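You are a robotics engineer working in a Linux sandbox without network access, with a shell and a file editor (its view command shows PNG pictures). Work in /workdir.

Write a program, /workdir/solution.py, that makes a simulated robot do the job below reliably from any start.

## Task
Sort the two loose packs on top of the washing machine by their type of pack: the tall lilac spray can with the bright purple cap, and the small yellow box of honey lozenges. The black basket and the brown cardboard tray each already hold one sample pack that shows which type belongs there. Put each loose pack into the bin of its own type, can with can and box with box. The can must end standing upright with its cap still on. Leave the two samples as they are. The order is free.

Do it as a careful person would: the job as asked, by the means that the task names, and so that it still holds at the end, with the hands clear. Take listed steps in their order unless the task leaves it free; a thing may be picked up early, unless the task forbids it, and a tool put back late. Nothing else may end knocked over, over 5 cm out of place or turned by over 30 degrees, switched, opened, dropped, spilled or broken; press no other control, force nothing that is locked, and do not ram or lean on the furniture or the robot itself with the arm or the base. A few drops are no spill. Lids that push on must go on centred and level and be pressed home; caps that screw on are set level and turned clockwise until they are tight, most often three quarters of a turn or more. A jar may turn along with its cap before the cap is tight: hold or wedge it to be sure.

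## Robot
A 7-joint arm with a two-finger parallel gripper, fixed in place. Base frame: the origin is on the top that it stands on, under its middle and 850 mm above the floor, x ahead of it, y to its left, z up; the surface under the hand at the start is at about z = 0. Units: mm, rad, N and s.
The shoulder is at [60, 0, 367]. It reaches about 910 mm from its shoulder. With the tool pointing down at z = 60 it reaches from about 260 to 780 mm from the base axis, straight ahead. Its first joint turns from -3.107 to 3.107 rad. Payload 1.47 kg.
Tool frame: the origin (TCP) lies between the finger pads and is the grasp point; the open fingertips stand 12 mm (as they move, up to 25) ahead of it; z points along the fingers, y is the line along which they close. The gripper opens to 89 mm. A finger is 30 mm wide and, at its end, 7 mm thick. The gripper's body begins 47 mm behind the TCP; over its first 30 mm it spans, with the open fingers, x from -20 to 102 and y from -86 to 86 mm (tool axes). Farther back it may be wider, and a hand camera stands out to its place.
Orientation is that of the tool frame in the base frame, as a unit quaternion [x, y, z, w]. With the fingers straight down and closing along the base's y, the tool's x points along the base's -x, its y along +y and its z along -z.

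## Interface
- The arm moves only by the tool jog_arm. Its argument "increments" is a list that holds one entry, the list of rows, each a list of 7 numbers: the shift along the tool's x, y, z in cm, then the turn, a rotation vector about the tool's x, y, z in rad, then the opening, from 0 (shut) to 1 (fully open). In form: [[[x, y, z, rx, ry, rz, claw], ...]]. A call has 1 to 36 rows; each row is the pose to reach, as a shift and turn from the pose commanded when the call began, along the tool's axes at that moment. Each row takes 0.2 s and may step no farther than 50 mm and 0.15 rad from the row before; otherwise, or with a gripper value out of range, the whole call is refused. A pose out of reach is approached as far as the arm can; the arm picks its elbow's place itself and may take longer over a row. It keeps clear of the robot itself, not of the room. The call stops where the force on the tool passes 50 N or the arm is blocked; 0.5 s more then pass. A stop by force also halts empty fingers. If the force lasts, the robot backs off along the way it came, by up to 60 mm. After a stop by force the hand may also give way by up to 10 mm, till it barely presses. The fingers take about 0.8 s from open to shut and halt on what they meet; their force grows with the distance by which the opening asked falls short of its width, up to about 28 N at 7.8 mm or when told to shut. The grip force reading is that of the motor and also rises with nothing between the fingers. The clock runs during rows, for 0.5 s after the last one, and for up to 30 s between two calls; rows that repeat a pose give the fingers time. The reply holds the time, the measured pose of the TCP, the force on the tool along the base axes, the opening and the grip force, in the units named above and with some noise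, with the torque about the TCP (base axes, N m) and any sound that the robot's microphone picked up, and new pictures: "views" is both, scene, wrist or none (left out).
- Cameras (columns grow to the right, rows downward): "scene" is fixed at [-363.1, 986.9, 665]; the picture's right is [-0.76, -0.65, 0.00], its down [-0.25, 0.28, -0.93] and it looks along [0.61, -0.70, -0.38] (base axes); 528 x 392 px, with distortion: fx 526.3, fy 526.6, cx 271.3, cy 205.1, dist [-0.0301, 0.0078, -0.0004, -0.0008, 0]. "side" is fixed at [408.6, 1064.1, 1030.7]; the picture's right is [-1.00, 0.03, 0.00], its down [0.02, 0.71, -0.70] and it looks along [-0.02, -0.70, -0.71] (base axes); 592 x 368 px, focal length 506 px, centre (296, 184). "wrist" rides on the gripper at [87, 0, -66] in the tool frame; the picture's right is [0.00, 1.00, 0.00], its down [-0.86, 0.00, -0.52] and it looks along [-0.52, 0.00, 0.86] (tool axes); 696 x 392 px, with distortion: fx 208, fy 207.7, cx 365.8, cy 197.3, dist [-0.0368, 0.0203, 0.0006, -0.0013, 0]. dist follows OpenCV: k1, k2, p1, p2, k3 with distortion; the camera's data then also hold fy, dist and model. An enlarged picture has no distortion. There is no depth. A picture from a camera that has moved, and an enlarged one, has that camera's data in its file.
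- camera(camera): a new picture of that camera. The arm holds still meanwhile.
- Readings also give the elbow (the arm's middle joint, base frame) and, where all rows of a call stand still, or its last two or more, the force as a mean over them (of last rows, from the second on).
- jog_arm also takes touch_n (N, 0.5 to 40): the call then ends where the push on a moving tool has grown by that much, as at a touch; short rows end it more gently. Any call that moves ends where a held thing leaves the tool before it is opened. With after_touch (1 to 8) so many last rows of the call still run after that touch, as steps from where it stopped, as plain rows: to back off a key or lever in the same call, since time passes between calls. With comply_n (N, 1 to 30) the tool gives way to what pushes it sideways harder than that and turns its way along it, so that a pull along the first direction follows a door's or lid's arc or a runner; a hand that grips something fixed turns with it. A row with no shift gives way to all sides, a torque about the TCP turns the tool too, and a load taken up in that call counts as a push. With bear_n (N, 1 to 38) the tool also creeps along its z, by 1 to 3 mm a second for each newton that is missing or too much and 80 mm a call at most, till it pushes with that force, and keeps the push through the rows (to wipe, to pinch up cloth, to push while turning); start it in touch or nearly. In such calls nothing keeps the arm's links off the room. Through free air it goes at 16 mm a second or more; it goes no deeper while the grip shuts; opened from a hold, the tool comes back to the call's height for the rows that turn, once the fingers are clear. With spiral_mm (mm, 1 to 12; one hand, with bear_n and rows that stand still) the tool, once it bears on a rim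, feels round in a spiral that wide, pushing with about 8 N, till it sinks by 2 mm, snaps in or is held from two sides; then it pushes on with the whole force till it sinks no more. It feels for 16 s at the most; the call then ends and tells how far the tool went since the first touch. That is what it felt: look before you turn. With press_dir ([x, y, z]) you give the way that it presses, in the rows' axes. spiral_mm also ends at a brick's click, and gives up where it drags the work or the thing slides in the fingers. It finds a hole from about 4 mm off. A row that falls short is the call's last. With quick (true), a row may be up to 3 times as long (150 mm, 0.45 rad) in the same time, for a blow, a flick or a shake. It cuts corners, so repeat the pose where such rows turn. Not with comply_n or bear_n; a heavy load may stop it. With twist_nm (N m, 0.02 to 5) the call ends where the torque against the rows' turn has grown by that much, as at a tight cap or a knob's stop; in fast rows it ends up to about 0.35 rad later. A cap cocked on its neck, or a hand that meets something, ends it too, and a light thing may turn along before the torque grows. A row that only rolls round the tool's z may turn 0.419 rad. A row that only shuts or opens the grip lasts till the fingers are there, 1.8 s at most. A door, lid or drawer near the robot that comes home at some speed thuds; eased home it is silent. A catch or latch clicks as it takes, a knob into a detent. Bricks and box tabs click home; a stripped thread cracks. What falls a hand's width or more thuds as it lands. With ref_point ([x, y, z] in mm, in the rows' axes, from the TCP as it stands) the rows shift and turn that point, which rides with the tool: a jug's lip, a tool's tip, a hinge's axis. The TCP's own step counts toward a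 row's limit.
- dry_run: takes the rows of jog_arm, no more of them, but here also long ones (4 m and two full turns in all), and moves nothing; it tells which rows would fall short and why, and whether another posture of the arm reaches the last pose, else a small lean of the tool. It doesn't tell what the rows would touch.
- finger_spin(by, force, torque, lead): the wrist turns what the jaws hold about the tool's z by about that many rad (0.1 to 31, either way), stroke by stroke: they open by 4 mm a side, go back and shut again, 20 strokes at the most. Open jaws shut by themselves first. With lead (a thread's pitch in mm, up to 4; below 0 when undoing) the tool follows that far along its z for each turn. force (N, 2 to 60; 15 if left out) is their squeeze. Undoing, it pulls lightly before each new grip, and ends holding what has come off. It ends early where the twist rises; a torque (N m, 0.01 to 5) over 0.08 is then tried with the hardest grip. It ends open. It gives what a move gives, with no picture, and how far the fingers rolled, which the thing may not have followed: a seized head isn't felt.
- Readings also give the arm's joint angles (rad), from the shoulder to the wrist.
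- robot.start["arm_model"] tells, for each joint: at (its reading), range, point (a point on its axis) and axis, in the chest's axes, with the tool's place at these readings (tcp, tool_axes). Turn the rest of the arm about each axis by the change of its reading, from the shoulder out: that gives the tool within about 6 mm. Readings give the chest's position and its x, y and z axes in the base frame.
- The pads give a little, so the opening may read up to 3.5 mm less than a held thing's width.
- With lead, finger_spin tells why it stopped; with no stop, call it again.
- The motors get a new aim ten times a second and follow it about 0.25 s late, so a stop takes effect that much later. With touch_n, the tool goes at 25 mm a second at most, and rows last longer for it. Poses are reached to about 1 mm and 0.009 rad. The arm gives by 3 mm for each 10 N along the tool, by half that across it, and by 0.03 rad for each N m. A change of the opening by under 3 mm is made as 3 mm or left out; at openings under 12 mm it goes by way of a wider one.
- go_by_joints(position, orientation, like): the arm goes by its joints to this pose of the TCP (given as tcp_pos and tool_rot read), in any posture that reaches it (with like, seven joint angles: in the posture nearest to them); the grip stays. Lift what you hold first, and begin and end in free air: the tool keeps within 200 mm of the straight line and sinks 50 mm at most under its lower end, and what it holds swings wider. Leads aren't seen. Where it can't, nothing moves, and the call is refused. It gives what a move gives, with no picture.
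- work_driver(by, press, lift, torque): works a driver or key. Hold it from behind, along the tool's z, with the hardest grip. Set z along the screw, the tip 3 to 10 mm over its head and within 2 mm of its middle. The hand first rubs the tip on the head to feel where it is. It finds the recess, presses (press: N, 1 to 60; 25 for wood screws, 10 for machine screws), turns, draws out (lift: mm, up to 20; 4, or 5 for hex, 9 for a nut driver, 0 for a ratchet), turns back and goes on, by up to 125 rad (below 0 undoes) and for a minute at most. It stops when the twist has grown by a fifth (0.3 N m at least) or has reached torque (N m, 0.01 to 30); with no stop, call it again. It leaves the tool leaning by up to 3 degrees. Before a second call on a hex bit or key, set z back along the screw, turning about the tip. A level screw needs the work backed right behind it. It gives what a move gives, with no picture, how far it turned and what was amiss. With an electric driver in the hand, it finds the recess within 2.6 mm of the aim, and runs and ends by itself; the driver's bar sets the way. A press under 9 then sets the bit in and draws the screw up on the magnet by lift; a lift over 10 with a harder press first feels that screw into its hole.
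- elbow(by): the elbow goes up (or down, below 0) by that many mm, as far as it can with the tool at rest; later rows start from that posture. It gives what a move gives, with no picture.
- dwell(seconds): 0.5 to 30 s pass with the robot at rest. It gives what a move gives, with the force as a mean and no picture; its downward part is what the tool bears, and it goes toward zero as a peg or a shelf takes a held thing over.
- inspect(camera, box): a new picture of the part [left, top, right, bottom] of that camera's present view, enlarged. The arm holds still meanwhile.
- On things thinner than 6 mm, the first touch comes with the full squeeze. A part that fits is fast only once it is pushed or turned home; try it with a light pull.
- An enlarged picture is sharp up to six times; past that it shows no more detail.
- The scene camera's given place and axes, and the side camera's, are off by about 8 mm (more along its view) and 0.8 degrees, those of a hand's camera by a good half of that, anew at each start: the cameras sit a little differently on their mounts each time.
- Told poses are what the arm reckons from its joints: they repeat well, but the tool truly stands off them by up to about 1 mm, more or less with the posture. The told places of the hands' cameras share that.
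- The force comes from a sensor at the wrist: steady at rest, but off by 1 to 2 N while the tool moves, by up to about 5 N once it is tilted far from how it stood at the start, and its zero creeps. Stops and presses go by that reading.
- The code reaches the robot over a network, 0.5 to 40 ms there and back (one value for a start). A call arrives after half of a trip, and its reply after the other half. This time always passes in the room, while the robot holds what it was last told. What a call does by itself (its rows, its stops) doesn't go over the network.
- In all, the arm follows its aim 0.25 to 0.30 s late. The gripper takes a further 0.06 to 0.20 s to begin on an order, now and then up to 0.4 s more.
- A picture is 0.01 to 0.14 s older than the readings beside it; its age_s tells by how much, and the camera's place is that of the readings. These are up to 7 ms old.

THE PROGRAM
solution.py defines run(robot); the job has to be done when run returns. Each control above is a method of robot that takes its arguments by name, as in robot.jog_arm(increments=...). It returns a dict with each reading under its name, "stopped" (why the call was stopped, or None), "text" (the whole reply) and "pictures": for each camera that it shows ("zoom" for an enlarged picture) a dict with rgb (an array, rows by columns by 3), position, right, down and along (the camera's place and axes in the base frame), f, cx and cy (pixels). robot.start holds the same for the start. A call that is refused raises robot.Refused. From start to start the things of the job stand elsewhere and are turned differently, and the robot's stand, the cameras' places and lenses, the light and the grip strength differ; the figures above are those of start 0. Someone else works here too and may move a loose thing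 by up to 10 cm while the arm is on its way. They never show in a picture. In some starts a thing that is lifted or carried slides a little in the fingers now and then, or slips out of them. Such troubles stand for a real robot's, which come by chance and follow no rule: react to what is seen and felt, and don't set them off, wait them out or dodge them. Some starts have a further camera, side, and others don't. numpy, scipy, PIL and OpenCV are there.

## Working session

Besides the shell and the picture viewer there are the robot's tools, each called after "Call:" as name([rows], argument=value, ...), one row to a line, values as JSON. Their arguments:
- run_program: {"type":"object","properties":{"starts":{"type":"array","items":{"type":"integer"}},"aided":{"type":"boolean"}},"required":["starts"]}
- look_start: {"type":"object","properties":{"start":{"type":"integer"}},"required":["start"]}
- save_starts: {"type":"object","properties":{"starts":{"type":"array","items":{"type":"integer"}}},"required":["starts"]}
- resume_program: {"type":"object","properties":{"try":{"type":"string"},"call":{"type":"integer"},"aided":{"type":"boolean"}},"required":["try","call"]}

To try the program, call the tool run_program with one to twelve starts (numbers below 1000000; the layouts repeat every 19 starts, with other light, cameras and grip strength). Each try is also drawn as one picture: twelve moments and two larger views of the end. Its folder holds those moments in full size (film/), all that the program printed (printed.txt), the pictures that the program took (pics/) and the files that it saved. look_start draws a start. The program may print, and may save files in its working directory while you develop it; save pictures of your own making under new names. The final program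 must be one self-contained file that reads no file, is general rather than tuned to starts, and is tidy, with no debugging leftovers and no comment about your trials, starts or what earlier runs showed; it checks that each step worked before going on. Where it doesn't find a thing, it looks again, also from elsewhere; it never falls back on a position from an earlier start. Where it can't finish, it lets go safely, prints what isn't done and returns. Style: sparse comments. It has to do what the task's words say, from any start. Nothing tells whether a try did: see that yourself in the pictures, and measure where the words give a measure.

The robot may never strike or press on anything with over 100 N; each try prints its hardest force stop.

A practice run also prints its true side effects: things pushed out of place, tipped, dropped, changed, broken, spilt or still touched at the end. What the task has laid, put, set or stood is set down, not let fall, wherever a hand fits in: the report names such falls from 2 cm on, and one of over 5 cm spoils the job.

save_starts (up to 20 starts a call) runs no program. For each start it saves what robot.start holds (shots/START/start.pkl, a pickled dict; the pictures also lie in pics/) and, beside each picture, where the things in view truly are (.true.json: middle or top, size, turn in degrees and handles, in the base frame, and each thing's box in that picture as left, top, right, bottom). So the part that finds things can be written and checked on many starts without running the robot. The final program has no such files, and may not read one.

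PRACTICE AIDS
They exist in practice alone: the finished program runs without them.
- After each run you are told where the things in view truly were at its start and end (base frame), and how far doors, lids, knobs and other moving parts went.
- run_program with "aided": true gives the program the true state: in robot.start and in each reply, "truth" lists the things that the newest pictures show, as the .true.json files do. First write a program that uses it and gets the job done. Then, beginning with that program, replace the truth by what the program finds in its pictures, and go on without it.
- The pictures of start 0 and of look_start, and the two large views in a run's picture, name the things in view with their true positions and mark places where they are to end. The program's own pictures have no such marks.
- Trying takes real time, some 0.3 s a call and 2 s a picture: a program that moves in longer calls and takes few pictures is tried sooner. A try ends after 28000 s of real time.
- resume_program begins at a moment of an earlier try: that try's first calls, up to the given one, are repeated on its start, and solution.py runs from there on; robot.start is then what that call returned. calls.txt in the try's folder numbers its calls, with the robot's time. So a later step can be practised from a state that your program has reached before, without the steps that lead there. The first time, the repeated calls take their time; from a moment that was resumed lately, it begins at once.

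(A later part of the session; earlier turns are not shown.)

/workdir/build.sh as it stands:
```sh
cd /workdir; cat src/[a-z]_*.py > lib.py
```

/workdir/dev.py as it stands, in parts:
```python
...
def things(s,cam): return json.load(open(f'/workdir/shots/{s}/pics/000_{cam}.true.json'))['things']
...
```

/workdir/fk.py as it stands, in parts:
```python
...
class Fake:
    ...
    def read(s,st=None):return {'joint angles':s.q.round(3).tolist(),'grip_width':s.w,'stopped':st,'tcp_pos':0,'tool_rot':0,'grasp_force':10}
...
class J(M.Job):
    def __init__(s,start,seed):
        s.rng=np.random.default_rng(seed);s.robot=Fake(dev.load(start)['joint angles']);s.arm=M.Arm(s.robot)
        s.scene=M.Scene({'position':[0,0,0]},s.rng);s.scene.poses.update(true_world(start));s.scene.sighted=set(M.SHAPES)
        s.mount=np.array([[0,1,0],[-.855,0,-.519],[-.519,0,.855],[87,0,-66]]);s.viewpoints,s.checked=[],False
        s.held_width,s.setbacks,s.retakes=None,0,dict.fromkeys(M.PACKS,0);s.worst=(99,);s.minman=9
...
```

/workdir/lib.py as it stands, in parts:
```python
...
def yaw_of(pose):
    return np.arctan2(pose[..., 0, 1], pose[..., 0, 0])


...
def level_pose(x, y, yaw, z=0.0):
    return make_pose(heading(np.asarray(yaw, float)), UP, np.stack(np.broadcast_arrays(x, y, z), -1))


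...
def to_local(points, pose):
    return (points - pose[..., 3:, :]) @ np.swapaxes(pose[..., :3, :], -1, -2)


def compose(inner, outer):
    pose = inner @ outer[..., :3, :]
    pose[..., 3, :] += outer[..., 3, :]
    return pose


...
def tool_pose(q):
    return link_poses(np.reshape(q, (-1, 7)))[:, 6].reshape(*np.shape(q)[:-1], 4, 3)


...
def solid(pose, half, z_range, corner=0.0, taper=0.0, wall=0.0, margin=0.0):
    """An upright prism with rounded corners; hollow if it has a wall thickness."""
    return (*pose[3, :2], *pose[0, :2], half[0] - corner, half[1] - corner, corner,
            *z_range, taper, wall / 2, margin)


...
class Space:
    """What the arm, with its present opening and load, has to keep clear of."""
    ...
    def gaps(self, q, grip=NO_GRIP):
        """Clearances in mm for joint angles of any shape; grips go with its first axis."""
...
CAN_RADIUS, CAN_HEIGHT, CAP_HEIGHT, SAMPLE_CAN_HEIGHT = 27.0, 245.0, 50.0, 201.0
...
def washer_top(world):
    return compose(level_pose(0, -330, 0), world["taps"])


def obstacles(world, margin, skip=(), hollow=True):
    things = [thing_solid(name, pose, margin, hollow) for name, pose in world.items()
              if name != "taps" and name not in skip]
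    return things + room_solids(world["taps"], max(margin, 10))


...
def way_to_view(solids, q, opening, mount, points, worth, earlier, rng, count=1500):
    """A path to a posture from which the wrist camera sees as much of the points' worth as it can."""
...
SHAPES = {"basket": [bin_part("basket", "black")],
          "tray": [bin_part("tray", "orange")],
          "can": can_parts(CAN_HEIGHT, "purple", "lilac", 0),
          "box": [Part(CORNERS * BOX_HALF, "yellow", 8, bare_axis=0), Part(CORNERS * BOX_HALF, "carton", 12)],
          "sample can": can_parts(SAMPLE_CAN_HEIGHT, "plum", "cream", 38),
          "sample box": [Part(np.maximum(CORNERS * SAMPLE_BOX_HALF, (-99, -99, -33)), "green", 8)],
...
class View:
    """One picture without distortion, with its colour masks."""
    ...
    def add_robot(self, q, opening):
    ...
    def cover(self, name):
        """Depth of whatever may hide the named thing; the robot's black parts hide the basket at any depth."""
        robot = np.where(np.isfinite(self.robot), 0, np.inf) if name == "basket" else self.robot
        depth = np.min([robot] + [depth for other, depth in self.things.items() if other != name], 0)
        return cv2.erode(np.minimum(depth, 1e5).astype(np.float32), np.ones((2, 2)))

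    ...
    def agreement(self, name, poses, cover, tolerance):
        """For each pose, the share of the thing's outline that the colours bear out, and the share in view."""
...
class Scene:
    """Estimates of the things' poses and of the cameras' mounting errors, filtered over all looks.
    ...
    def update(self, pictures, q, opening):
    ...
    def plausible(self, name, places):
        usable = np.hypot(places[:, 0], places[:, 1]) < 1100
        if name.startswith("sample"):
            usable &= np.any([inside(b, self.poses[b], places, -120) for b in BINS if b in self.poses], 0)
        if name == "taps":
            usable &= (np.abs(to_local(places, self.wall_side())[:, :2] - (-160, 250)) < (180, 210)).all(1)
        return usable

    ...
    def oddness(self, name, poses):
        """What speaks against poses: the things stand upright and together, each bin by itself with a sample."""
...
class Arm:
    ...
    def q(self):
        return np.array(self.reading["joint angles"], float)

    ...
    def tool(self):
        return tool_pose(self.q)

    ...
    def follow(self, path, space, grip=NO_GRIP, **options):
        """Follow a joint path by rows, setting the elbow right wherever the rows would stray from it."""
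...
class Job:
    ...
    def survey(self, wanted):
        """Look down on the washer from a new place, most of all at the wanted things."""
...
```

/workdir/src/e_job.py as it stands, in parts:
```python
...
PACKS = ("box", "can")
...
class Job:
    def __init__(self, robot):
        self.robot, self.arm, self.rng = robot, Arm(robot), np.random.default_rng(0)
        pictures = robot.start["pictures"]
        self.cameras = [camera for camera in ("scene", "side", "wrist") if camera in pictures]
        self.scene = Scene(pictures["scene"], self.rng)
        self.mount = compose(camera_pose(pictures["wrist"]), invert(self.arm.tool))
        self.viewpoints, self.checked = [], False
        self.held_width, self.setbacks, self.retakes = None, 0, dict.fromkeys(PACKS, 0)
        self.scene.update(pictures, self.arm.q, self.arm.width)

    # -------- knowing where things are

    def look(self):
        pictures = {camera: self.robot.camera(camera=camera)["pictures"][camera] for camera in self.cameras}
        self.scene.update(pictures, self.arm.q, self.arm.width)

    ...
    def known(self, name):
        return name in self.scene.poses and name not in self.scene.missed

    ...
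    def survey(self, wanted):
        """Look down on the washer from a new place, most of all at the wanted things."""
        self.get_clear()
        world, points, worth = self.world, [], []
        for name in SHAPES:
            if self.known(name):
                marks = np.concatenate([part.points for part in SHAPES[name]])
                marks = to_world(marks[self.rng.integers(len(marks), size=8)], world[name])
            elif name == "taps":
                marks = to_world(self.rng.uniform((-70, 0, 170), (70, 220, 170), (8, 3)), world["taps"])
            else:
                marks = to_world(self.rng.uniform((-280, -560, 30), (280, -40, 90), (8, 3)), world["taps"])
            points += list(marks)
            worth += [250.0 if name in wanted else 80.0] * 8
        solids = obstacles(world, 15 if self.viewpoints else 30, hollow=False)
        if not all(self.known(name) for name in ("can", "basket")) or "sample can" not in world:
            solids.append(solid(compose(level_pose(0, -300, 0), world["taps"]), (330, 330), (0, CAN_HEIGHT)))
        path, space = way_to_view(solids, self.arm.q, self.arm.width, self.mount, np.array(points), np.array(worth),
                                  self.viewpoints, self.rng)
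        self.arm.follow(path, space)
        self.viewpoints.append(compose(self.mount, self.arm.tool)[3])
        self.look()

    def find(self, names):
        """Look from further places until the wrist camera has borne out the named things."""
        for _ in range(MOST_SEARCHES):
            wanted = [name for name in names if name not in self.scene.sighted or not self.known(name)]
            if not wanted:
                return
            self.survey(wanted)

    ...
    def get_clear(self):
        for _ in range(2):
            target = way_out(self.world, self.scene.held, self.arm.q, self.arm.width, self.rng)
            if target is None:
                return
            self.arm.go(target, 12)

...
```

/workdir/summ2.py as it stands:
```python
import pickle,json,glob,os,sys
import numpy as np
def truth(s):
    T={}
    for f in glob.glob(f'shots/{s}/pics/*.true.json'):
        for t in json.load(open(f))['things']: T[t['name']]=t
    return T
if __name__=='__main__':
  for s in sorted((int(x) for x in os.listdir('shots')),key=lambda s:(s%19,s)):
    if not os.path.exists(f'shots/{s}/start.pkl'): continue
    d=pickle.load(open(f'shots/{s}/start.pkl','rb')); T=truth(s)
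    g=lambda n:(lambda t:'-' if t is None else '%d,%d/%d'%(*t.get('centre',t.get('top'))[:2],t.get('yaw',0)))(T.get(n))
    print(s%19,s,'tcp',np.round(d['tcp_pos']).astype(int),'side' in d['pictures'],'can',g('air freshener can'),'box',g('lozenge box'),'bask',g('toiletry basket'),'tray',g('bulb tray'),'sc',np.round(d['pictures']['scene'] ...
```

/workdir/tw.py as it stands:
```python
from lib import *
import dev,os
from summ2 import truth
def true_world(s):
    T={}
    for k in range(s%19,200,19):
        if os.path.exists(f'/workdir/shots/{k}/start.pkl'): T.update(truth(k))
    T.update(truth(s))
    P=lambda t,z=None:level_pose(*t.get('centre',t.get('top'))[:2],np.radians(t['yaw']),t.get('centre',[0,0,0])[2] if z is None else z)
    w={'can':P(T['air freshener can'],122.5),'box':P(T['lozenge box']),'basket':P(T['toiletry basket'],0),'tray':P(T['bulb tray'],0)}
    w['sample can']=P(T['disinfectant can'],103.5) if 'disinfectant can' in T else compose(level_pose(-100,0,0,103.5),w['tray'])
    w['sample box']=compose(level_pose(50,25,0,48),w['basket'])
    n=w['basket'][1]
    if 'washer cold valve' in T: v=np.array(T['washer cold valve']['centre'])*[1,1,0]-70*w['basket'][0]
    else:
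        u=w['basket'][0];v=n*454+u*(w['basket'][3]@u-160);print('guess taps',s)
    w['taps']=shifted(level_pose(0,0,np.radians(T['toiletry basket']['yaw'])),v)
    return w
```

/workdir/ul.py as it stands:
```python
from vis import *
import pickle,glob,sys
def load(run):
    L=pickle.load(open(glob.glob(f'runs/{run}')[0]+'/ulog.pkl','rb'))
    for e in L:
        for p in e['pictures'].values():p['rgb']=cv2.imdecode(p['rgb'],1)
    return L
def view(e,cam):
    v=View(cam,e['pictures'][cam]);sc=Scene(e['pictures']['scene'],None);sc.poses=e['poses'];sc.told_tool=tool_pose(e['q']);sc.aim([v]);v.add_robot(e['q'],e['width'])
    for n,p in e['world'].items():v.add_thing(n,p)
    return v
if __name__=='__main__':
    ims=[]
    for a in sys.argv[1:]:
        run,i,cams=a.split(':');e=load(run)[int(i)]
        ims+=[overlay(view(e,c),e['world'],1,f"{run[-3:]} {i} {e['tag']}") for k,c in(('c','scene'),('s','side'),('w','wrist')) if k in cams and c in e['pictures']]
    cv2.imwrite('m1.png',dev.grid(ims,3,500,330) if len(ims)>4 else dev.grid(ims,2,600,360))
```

View /workdir/runs/027_start85/film.png

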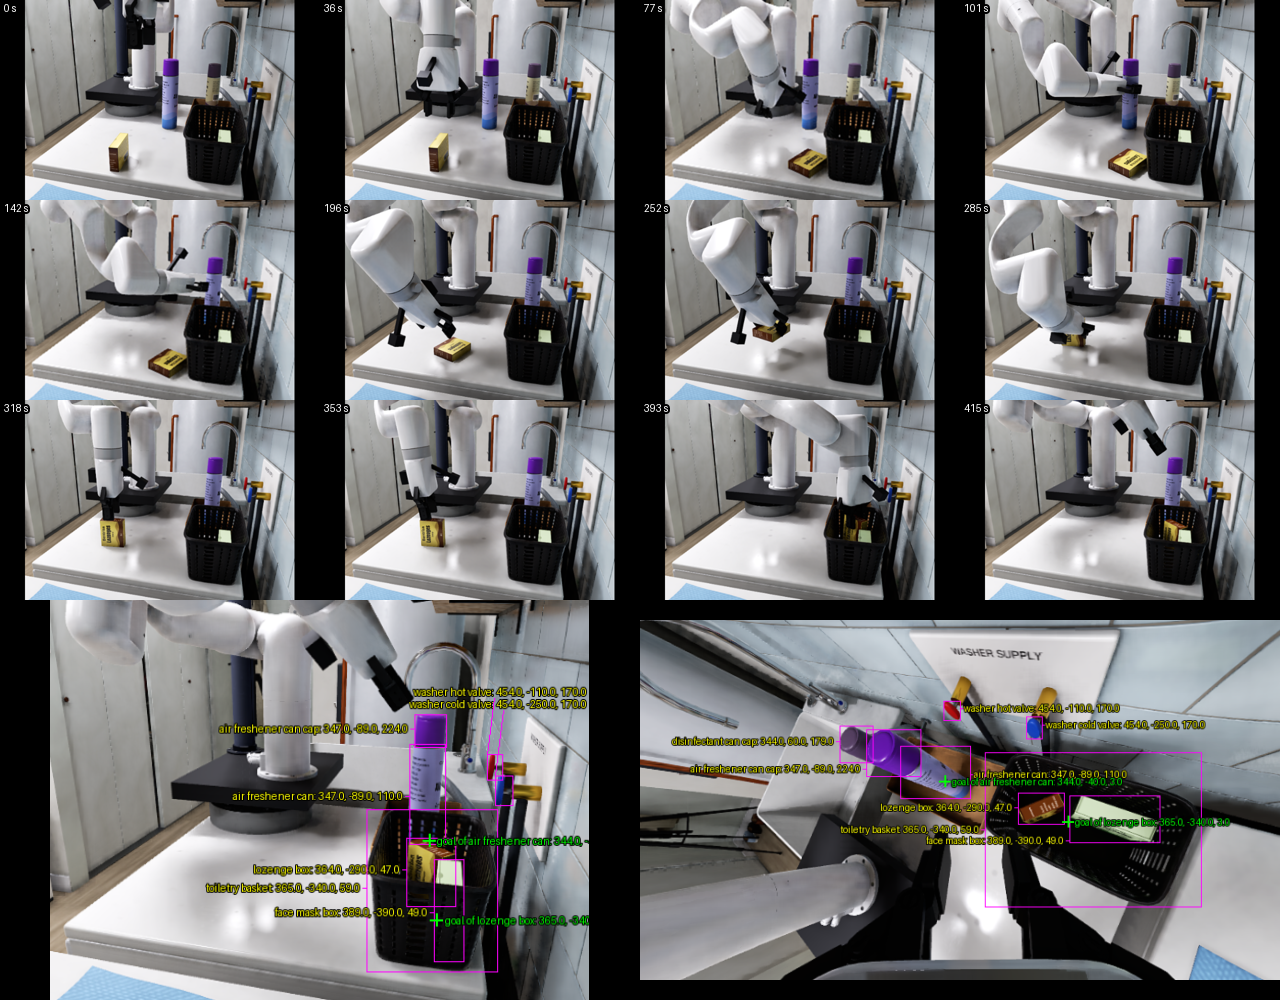

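```bash
cd /workdir && head -5 runs/027_start91/jogs.txt | cut -c1-220; python ul.py 027_start91:0:cw 027_start86:12:csw 027_start86:11:w; python - <<'E'
from ul import *
np.set_printoptions(suppress=True,precision=2,linewidth=190)
L=load('027_start91');e=L[0];print(e['q'],list(e['pictures']));print({k:v[3].round() for k,v in e['world'].items()})
L=load('027_start86');print(list(L[0]['pictures']))
for i in(1,10,11,12,13,14):print(i,L[i]['world']['tray'][3].round(),np.degrees(yaw_of(L[i]['world']['tray'])).round())
E
```

```text
0 ['move', 'go', 'get_clear'] t7.0 n14 [147. 118. 269.] w88.7 f[-0.3, 0.1, 0.1]   q[0.801, -1.388, 0.12, 3.053, 0.117, 1.475, -2.33]
0 ['move', 'go', 'get_clear'] t8.3 n3 [129. 123. 282.] w88.7 f[-0.1, 0.2, -0.2]   q[0.85, -1.428, 0.166, 3.021, 0.162, 1.545, -2.272]
1 ['move', 'go', 'get_clear'] t13.8 n8 [111. 162. 366.] w88.7 f[0.1, 0.0, 0.0]   q[0.853, -1.208, 0.232, 2.714, 0.216, 1.623, -2.192]
1 ['follow', '_fol', 'survey'] t17.6 n14 [330. 360. 450.] w88.7 f[-0.3, -0.2, -0.1]   q[0.604, -0.042, 0.274, 1.724, 0.089, 1.525, -1.436]
1 ['follow', '_fol', 'survey'] t19.9 n9 [410. 421. 432.] w88.7 f[-0.1, -0.1, 0.0]   q[0.702, 0.29, 0.253, 1.374, -0.134, 1.525, -0.471]
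[ 0.55 -0.72 -0.22  2.79 -0.17  1.07 -2.68] ['scene', 'wrist', 'side']
{'basket': array([334., 172.,  -0.]), 'tray': array([535., 399.,  -0.]), 'can': array([364., 435., 123.]), 'box': array([268., 306.,  35.]), 'sample can': array([605., 471., 104.]), 'sample box': array([318., 120.,  49.])}
['scene', 'wrist', 'side']
1 [181. 159.   1.] 133.0
10 [182. 157.   1.] 133.0
11 [182. 157.   1.] 133.0
12 [151. 189.   0.] 134.0
13 [152. 188.   0.] 133.0
14 [180. 159.   0.] 134.0
```

View /workdir/m1.png

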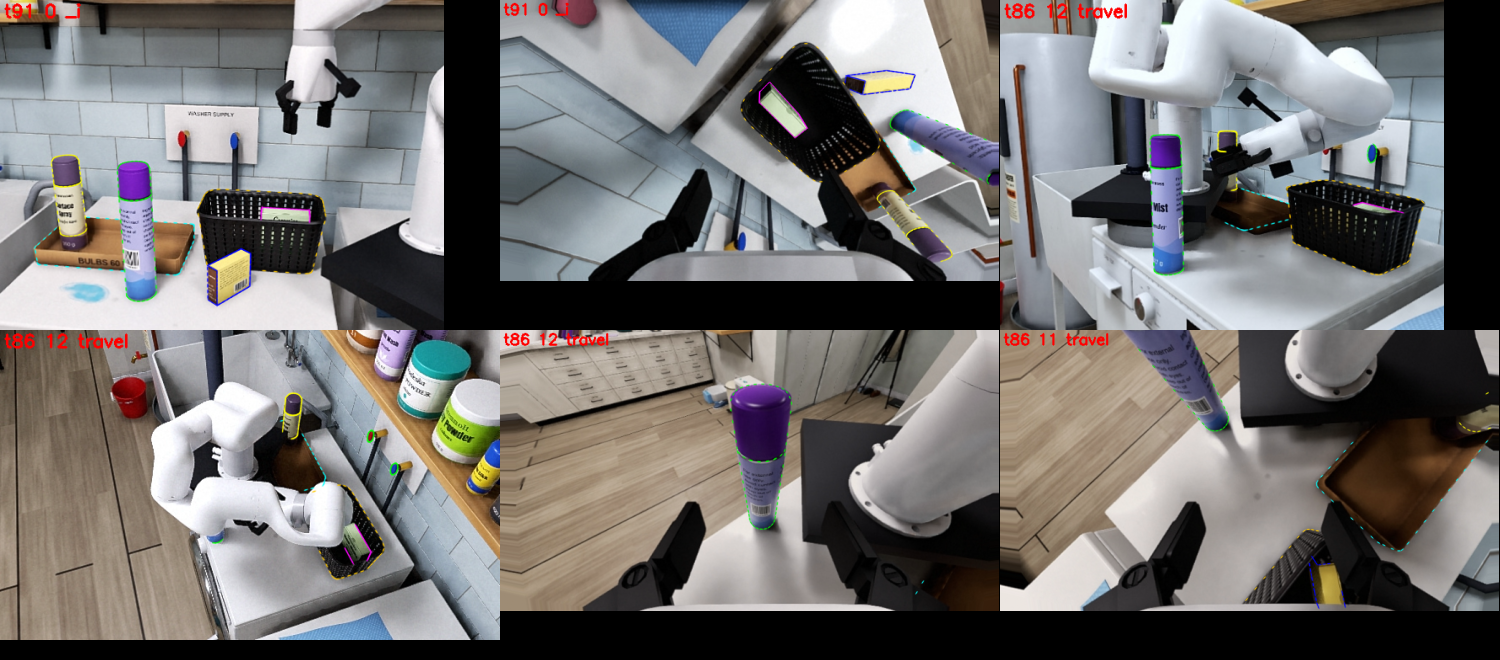

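```bash
cd /workdir && export OMP_NUM_THREADS=1 OPENBLAS_NUM_THREADS=1; python - <<'E'
from ul import *
np.set_printoptions(suppress=True,precision=2,linewidth=190)
L=load('027_start91');e=L[0];T=L[3]['world']['taps'];print(T)
for seed in range(3):
    sc=Scene(e['pictures']['scene'],np.random.default_rng(seed));V=sc.update(e['pictures'],e['q'],e['width'])
    print(seed,'taps' in sc.poses,[ (v.camera,v.agreement('taps',T[None],v.cover('taps'),.15)[:,0]) for v in V],sc.oddness('taps',T[None]),sc.plausible('taps',T[3:]))
# raw (before refinement)
sc=Scene(e['pictures']['scene'],np.random.default_rng(0));V=[View(*i) for i in e['pictures'].items()]
for v in V:v.add_robot(e['q'],e['width']);print(v.camera,v.agreement('taps',T[None],v.cover('taps'),.15)[:,0],v.agreement('taps',T[None],v.cover('taps'),.3)[:,0])
L=load('027_start86');e=L[12]
for nm,T in(('true',L[11]['world']['tray']),('false',e['world']['tray'])):
    print(nm,[(c,(v:=view(e,c)).agreement('tray',T[None],v.cover('tray'),.15)[:,0]) for c in e['pictures']])
E
```

```text
[[ -0.71  -0.71  -0.  ]
 [  0.71  -0.71  -0.  ]
 [ -0.    -0.     1.  ]
 [654.3   79.78   0.86]]
0 False [('scene', array([0.94, 1.  ])), ('wrist', array([0.31, 1.  ])), ('side', array([0.46, 1.  ]))] [0.] [ True]
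1 False [('scene', array([0.94, 1.  ])), ('wrist', array([0.32, 1.  ])), ('side', array([0.45, 1.  ]))] [0.] [ True]
2 False [('scene', array([0.93, 1.  ])), ('wrist', array([0.31, 1.  ])), ('side', array([0.46, 1.  ]))] [0.] [ True]
scene [0.02 1.  ] [0.01 1.  ]
wrist [0.25 1.  ] [0.27 1.  ]
side [0.22 1.  ] [0.25 1.  ]
true [('scene', array([0.28, 0.44])), ('side', array([0.17, 0.28])), ('wrist', array([0.  , 0.05]))]
false [('scene', array([0.34, 0.45])), ('side', array([0.24, 0.33])), ('wrist', array([0.  , 0.05]))]
```

```bash
cd /workdir && export OMP_NUM_THREADS=1 OPENBLAS_NUM_THREADS=1; cat > tp.py <<'E'
# first look once or twice, against the truth
import sys,time,dev,numpy as np
from tw import true_world
from lib import *
for s in range(37):
    try:S=dev.load(s);T=true_world(s)
    except Exception:continue
    P={k:v for k,v in S['pictures'].items() if not(sys.argv[1]=='1' and k=='side')}
    sc=Scene(P['scene'],np.random.default_rng(0));out=[]
    for k in range(2):
        sc.update(P,np.array(S['joint angles']),S['grip_width']);w=sc.world
        out.append(','.join('%s%s%.0f'%(n,'!'*(n in sc.sighted),np.linalg.norm(w[n][3,:2]-T[n][3,:2])) if n in w else '-'+n for n in T if n not in w or np.linalg.norm(w[n][3,:2]-T[n][3,:2])>25))
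    if any(out):print(s,' | '.join(out),flush=True)
E
(timeout 570 python tp.py 0 > e0a.txt 2>&1 & timeout 570 python tp.py 1 > e1a.txt 2>&1; wait); cat e0a.txt; echo; cat e1a.txt
```

```text
4 -taps | 
7 -taps | 
10 -sample can | 
13 -taps | 
guess taps 14
14 -taps | 
15 -taps | 
16 -taps | 
17 sample can45 | sample can47
18 sample can150 | sample can150
24 -taps | 
guess taps 33

3 -taps | 
12 -taps | 
guess taps 14
16 -taps | 
18 sample can248 | sample can248
19 box25 | box25
20 -sample can | -sample can
22 -taps | 
29 sample can33,-sample box | sample can33,-sample box
guess taps 33
34 sample can28,-sample box,taps51 | -sample box,taps43
36 -taps | 
```

```bash
cd /workdir && python - <<'E'
def sub(f,a,b):
    s=open(f).read();assert s.count(a)==1,(f,a,s.count(a));open(f,'w').write(s.replace(a,b))
f='src/e_job.py'
sub(f,'''dict.fromkeys(PACKS, 0)
        self.scene.update(pictures, self.arm.q, self.arm.width)
''','''dict.fromkeys(PACKS, 0)
        # The first pass corrects the cameras, which lets the second find the small things.
        for _ in range(2):
            self.scene.update(pictures, self.arm.q, self.arm.width)
''')
sub(f,'''        if not all(self.known(name) for name in ("can", "basket")) or "sample can" not in world:
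''','''        if {"can", "sample can", "basket"} - (self.scene.sighted - self.scene.missed):
''')
E
bash build.sh; sed 's/s.scene.sighted=set(M.SHAPES)/s.scene.sighted=set(M.SHAPES)-{"sample can"}/' fk.py > fk2.py; export OMP_NUM_THREADS=1 OPENBLAS_NUM_THREADS=1; (timeout 570 python fk2.py 6 0 1 3 4 5 6 7 8 9 > f1.txt 2>&1 & timeout 570 python fk2.py 6 10 11 12 13 14 15 16 17 18 > f2.txt 2>&1; wait); cat f1.txt f2.txt
```

```text
0 6 ok worst (8, 'jog', 7, 'travel', '31/36') swivels 19 [] 17s
1 6 ok worst (17, 'jog', 12, 'survey', '103/228') swivels 20 [] 17s
3 6 ok worst (25, 'jog', 7, 'travel', '167/196') swivels 19 [] 17s
4 6 ok worst (9, 'jog', 12, 'survey', '63/64') swivels 31 [] 17s
5 6 ok worst (32, 'swivel', 12, 'survey', '35/36') swivels 11 [] 18s
6 6 ok worst (8, 'jog', 12, 'pick', '0/28') swivels 13 [] 17s
7 6 ok worst (26, 'jog', 7, 'place', '0/92') swivels 21 [] 17s
8 6 FAIL worst (99,) swivels 0 ['no clear motion was fo@pending/survey/way_to_view/shortlist', 'no clear motion was fo@pending/survey/way_to_view/shortlist', 'no clear motion was fo@pending/survey/way_to_view/shortlist', 'no clear motion was fo@pending/survey/way_to_view/shortlist', 'no clear motion was fo@pending/survey/way_to_view/shortlist', 'no clear motion was fo@pending/survey/way_to_view/shortlist', 'no clear motion was fo@pending/survey/way_to_view/shortlist', 'no clear motion was fo@pending/survey/way_to_view/shortlist', 'no clear motion was fo@pending/survey/way_to_view/shortlist', 'no clear motion was fo@pending/survey/way_to_view/shortlist', 'no clear motion was fo@pending/survey/way_to_view/shortlist', 'no clear motion was fo@pending/survey/way_to_view/shortlist', 'no clear motion was fo@pending/survey/way_to_view/shortlist', 'no clear motion was fo@pending/survey/way_to_view/shortlist',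 'no clear motion was fo@pending/survey/way_to_view/shortlist', 'no clear motion was fo@pending/survey/way_to_view/shortlist', 'no clear motion was fo@pending/survey/way_to_view/shortlist', 'no clear motion was fo@pending/survey/way_to_view/shortlist', 'no clear motion was fo@pending/survey/way_to_view/shortlist', 'no clear motion was fo@pending/survey/way_to_view/shortlist'] 8s
9 6 ok worst (14, 'swivel', 7, 'survey', '63/64') swivels 30 [] 17s
10 6 ok worst (10, 'jog', 12, 'travel', '0/60') swivels 22 [] 19s
11 6 ok worst (15, 'jog', 13, 'pick', '0/44') swivels 16 [] 36s
12 6 ok worst (17, 'jog', 12, 'travel', '31/52') swivels 19 [] 17s
13 6 ok worst (4, 'jog', 12, 'survey', '131/136') swivels 30 [] 18s
guess taps 14
14 6 ok worst (21, 'jog', 12, 'survey', '35/52') swivels 16 [] 19s
15 6 ok worst (15, 'swivel', 12, 'survey', '119/120') swivels 9 [] 18s
16 6 ok worst (27, 'jog', 7, 'survey', '35/40') swivels 11 [] 39s
17 6 ok worst (17, 'jog', 12, 'travel', '103/164') swivels 39 [] 18s
18 6 ok worst (18, 'jog', 12, 'survey', '75/80') swivels 15 [] 17s
```

```bash
cd /workdir && export OMP_NUM_THREADS=1 OPENBLAS_NUM_THREADS=1; python - <<'E'
import fk2,numpy as np
from lib import *
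np.set_printoptions(suppress=True,precision=0,linewidth=190)
j=fk2.J(8,6);w=j.world;q=j.arm.q;print(j.arm.tool[3],q.round(2).tolist(),to_local(j.arm.tool[3:],w['taps']))
S=obstacles(w,30,hollow=False);B=[solid(compose(level_pose(0, -300, 0), w["taps"]), (330, 330), (0, CAN_HEIGHT))]
g=Space(S+B,88.8).gaps(q[None])[0];print(len(S),g)
import lib
_c=lib.connect
def c(space,st,goals,gr,rng):
    P,cost=_c(space,st,goals,gr,rng);G=space.gaps(P);fl=np.minimum(G[:,:1]-1.5,0)
    for p,gg,f in zip(P,G,fl):
        k=np.unravel_index(np.argmin(gg-f),gg.shape);print(k,(gg-f).min().round(1),tool_pose(p[-1])[3])
    return P,cost
lib.connect=c
j.scene.sighted-={'sample can'}
try:j.survey(SHAPES)
except NoWay:print('noway')
E
```

```text
[320.  12. 220.] [-0.37, -0.65, 0.47, 2.89, 0.36, 0.88, 2.91] [[-192. -134.  220.]]
13 [302. 284. 184. 328. 143. 405. 105. 208. 169.  -8.  -5. 245. 623.  67. 312. 164. 141. 192. 233. -28. 289.  90.  81.  91.  81. -20. 143. 530. -39. 206. -24. 187.  89.  64. 193.  68. 256.
 125. 247.  19. 257. 210.  12.  26.]
(np.int64(6), np.int64(9)) -19.0 [ 116. -340.  379.]
(np.int64(7), np.int64(9)) -35.0 [ 109. -407.  385.]
(np.int64(3), np.int64(9)) -30.0 [ 147. -157.  453.]
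(np.int64(5), np.int64(9)) -31.6 [  16. -403.  322.]
(np.int64(6), np.int64(9)) -30.0 [  47. -270.  300.]
(np.int64(7), np.int64(9)) -32.5 [ 121. -321.  337.]
(np.int64(7), np.int64(9)) -21.6 [206. -74. 419.]
(np.int64(7), np.int64(9)) -37.7 [ 177. -255.  407.]
(np.int64(7), np.int64(9)) -30.3 [ 162. -397.  367.]
(np.int64(7), np.int64(9)) -31.7 [ 232. -164.  361.]
noway
```

```bash
cd /workdir && python - <<'E'
def sub(f,a,b):
    s=open(f).read();assert s.count(a)==1,(f,a,s.count(a));open(f,'w').write(s.replace(a,b))
f='src/e_job.py'
sub(f,'''        self.get_clear()
        world, points, worth = self.world, [], []
''','''        self.get_clear()
        self.arm.follow(*self.way_to_survey(wanted))
        self.viewpoints.append(compose(self.mount, self.arm.tool)[3])
        self.look()

    def way_to_survey(self, wanted):
        world, points, worth = self.world, [], []
''')
s=open(f).read();a=s.index('        solids = obstacles(world, 15 if self.viewpoints');b=s.index('    def find(self')
s=s[:a]+'''        # Tall things that are not sighted may stand anywhere on the washer.
        unsure = {"can", "sample can", "basket"} - (self.scene.sighted - self.scene.missed)
        anywhere = [solid(washer_top(world), (330, 360), (0, CAN_HEIGHT))] if unsure else []
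        for margin, unseen in ((15 if self.viewpoints else 30, anywhere), (10, anywhere), (10, [])):
            with suppress(NoWay):
                return way_to_view(obstacles(world, margin, hollow=False) + unseen, self.arm.q, self.arm.width,
                                   self.mount, np.array(points), np.array(worth), self.viewpoints, self.rng)
        raise NoWay

'''+s[b:];open(f,'w').write(s)
E
bash build.sh; export OMP_NUM_THREADS=1 OPENBLAS_NUM_THREADS=1; (timeout 570 python fk2.py 7 8 27 19 20 22 23 24 25 26 > f1.txt 2>&1 & timeout 570 python fk2.py 7 28 29 30 31 32 33 34 35 36 > f2.txt 2>&1; wait); cat f1.txt f2.txt | cut -c1-220
```

```text
8 7 ok worst (21, 'jog', 12, 'survey', '43/44') swivels 18 [] 18s
27 7 ok worst (4, 'jog', 12, 'survey', '43/44') swivels 20 [] 18s
19 7 ok worst (20, 'jog', 7, 'place', '0/92') swivels 23 [] 29s
20 7 ok worst (23, 'jog', 7, 'survey', '47/176') swivels 26 [] 18s
22 7 ok worst (10, 'jog', 7, 'survey', '43/168') swivels 23 [] 48s
23 7 ok worst (26, 'jog', 12, 'travel', '218/240') swivels 20 [] 17s
24 7 ok worst (6, 'jog', 12, 'survey', '55/56') swivels 7 [] 18s
25 7 ok worst (18, 'jog', 7, 'place', '7/88') swivels 13 [] 17s
26 7 ok worst (9, 'jog', 12, 'pick', '0/56') swivels 25 [] 17s
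28 7 ok worst (6, 'jog', 12, 'survey', '91/92') swivels 33 [] 18s
29 7 ok worst (9, 'jog', 12, 'survey', '99/104') swivels 17 [] 20s
30 7 ok worst (11, 'jog', 15, 'pick', '26/56') swivels 14 [] 35s
31 7 ok worst (13, 'jog', 7, 'travel', '51/56') swivels 27 [] 18s
32 7 ok worst (21, 'jog', 7, 'travel', '22/32') swivels 25 [] 19s
guess taps 33
33 7 ok worst (22, 'jog', 7, 'travel', '63/88') swivels 16 [] 19s
34 7 ok worst (34, 'jog', 12, 'travel', '31/32') swivels 12 [] 18s
35 7 ok worst (14, 'jog', 12, 'survey', '75/80') swivels 11 [] 37s
36 7 ok worst (16, 'jog', 12, 'survey', '35/224') swivels 21 [] 17s
```

```bash
cd /workdir && bash build.sh && cp lib.py solution.py && cp solution.py final_v2.txt && awk 'length>120{print FILENAME": "FNR}' solution.py; python - <<'E'
import ast,re,collections
s=open('solution.py').read();t=ast.parse(s)
words=collections.Counter(re.findall(r'[A-Za-z_]\w*',s))
names={n.name for n in ast.walk(t) if isinstance(n,(ast.FunctionDef,ast.ClassDef))}|{n.id for n in ast.walk(t) if isinstance(n,ast.Name) and isinstance(n.ctx,ast.Store)}|{n.attr for n in ast.walk(t) if isinstance(n,ast.Attribute) and isinstance(n.ctx,ast.Store)}|{a.arg for n in ast.walk(t) if isinstance(n,ast.arguments) for a in n.args}
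print('used once:',[n for n in names if words[n]<2]);print(len(s.splitlines()),'lines');print(re.findall(r'open\(|truth|pickle|trial|start \d',s))
E
grep -n "#" solution.py | grep -v -- "-----" | cut -c1-130
```

```text
used once: ['__getitem__', '__post_init__', '__str__', 'run']
1754 lines
[]
472:    blocks = [((-2000, 2000), (55, 900), (0, 2000)),        # wall
473:              ((-90, 90), (-12, 60), (0, 195)),             # taps and hoses
474:              ((-135, 135), (40, 60), (0, 262)),            # panel behind the taps
475:              ((-2000, 2000), (-170, 900), (508, 2000)),    # shelf and what stands on it
476:              ((-2000, -270), (-110, 60), (0, 2000)),       # shelf bracket and sink tap
477:              ((-2000, -315), (-620, 60), (0, 70)),         # sink
478:              ((410, 2000), (-620, 60), (0, 70))]           # things on the dryer
506:# Degrees that the fingers point down, and mm over the can's middle; the further ones suit a lying can.
806:# Soft limits (none, full, full, none) of hue in degrees, of saturation and of brightness.
876:        # A grazed glossy face mirrors the room, so its colour ends short of the rim.
1032:# Standard deviations of shifts and turns along x, y and z.
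1047:# Rounds of the search: poses kept, tolerance of the outline as a share of the thing's size, jitter.
1445:        # The first pass corrects the cameras, which lets the second find the small things.
1497:        # Tall things that are not sighted may stand anywhere on the washer.
1581:        # The can is heavy enough for the wrist to feel it slip or touch something.
1654:            # Its rim can rest on the pads' edges, so they are eased and lowered before they part.
```

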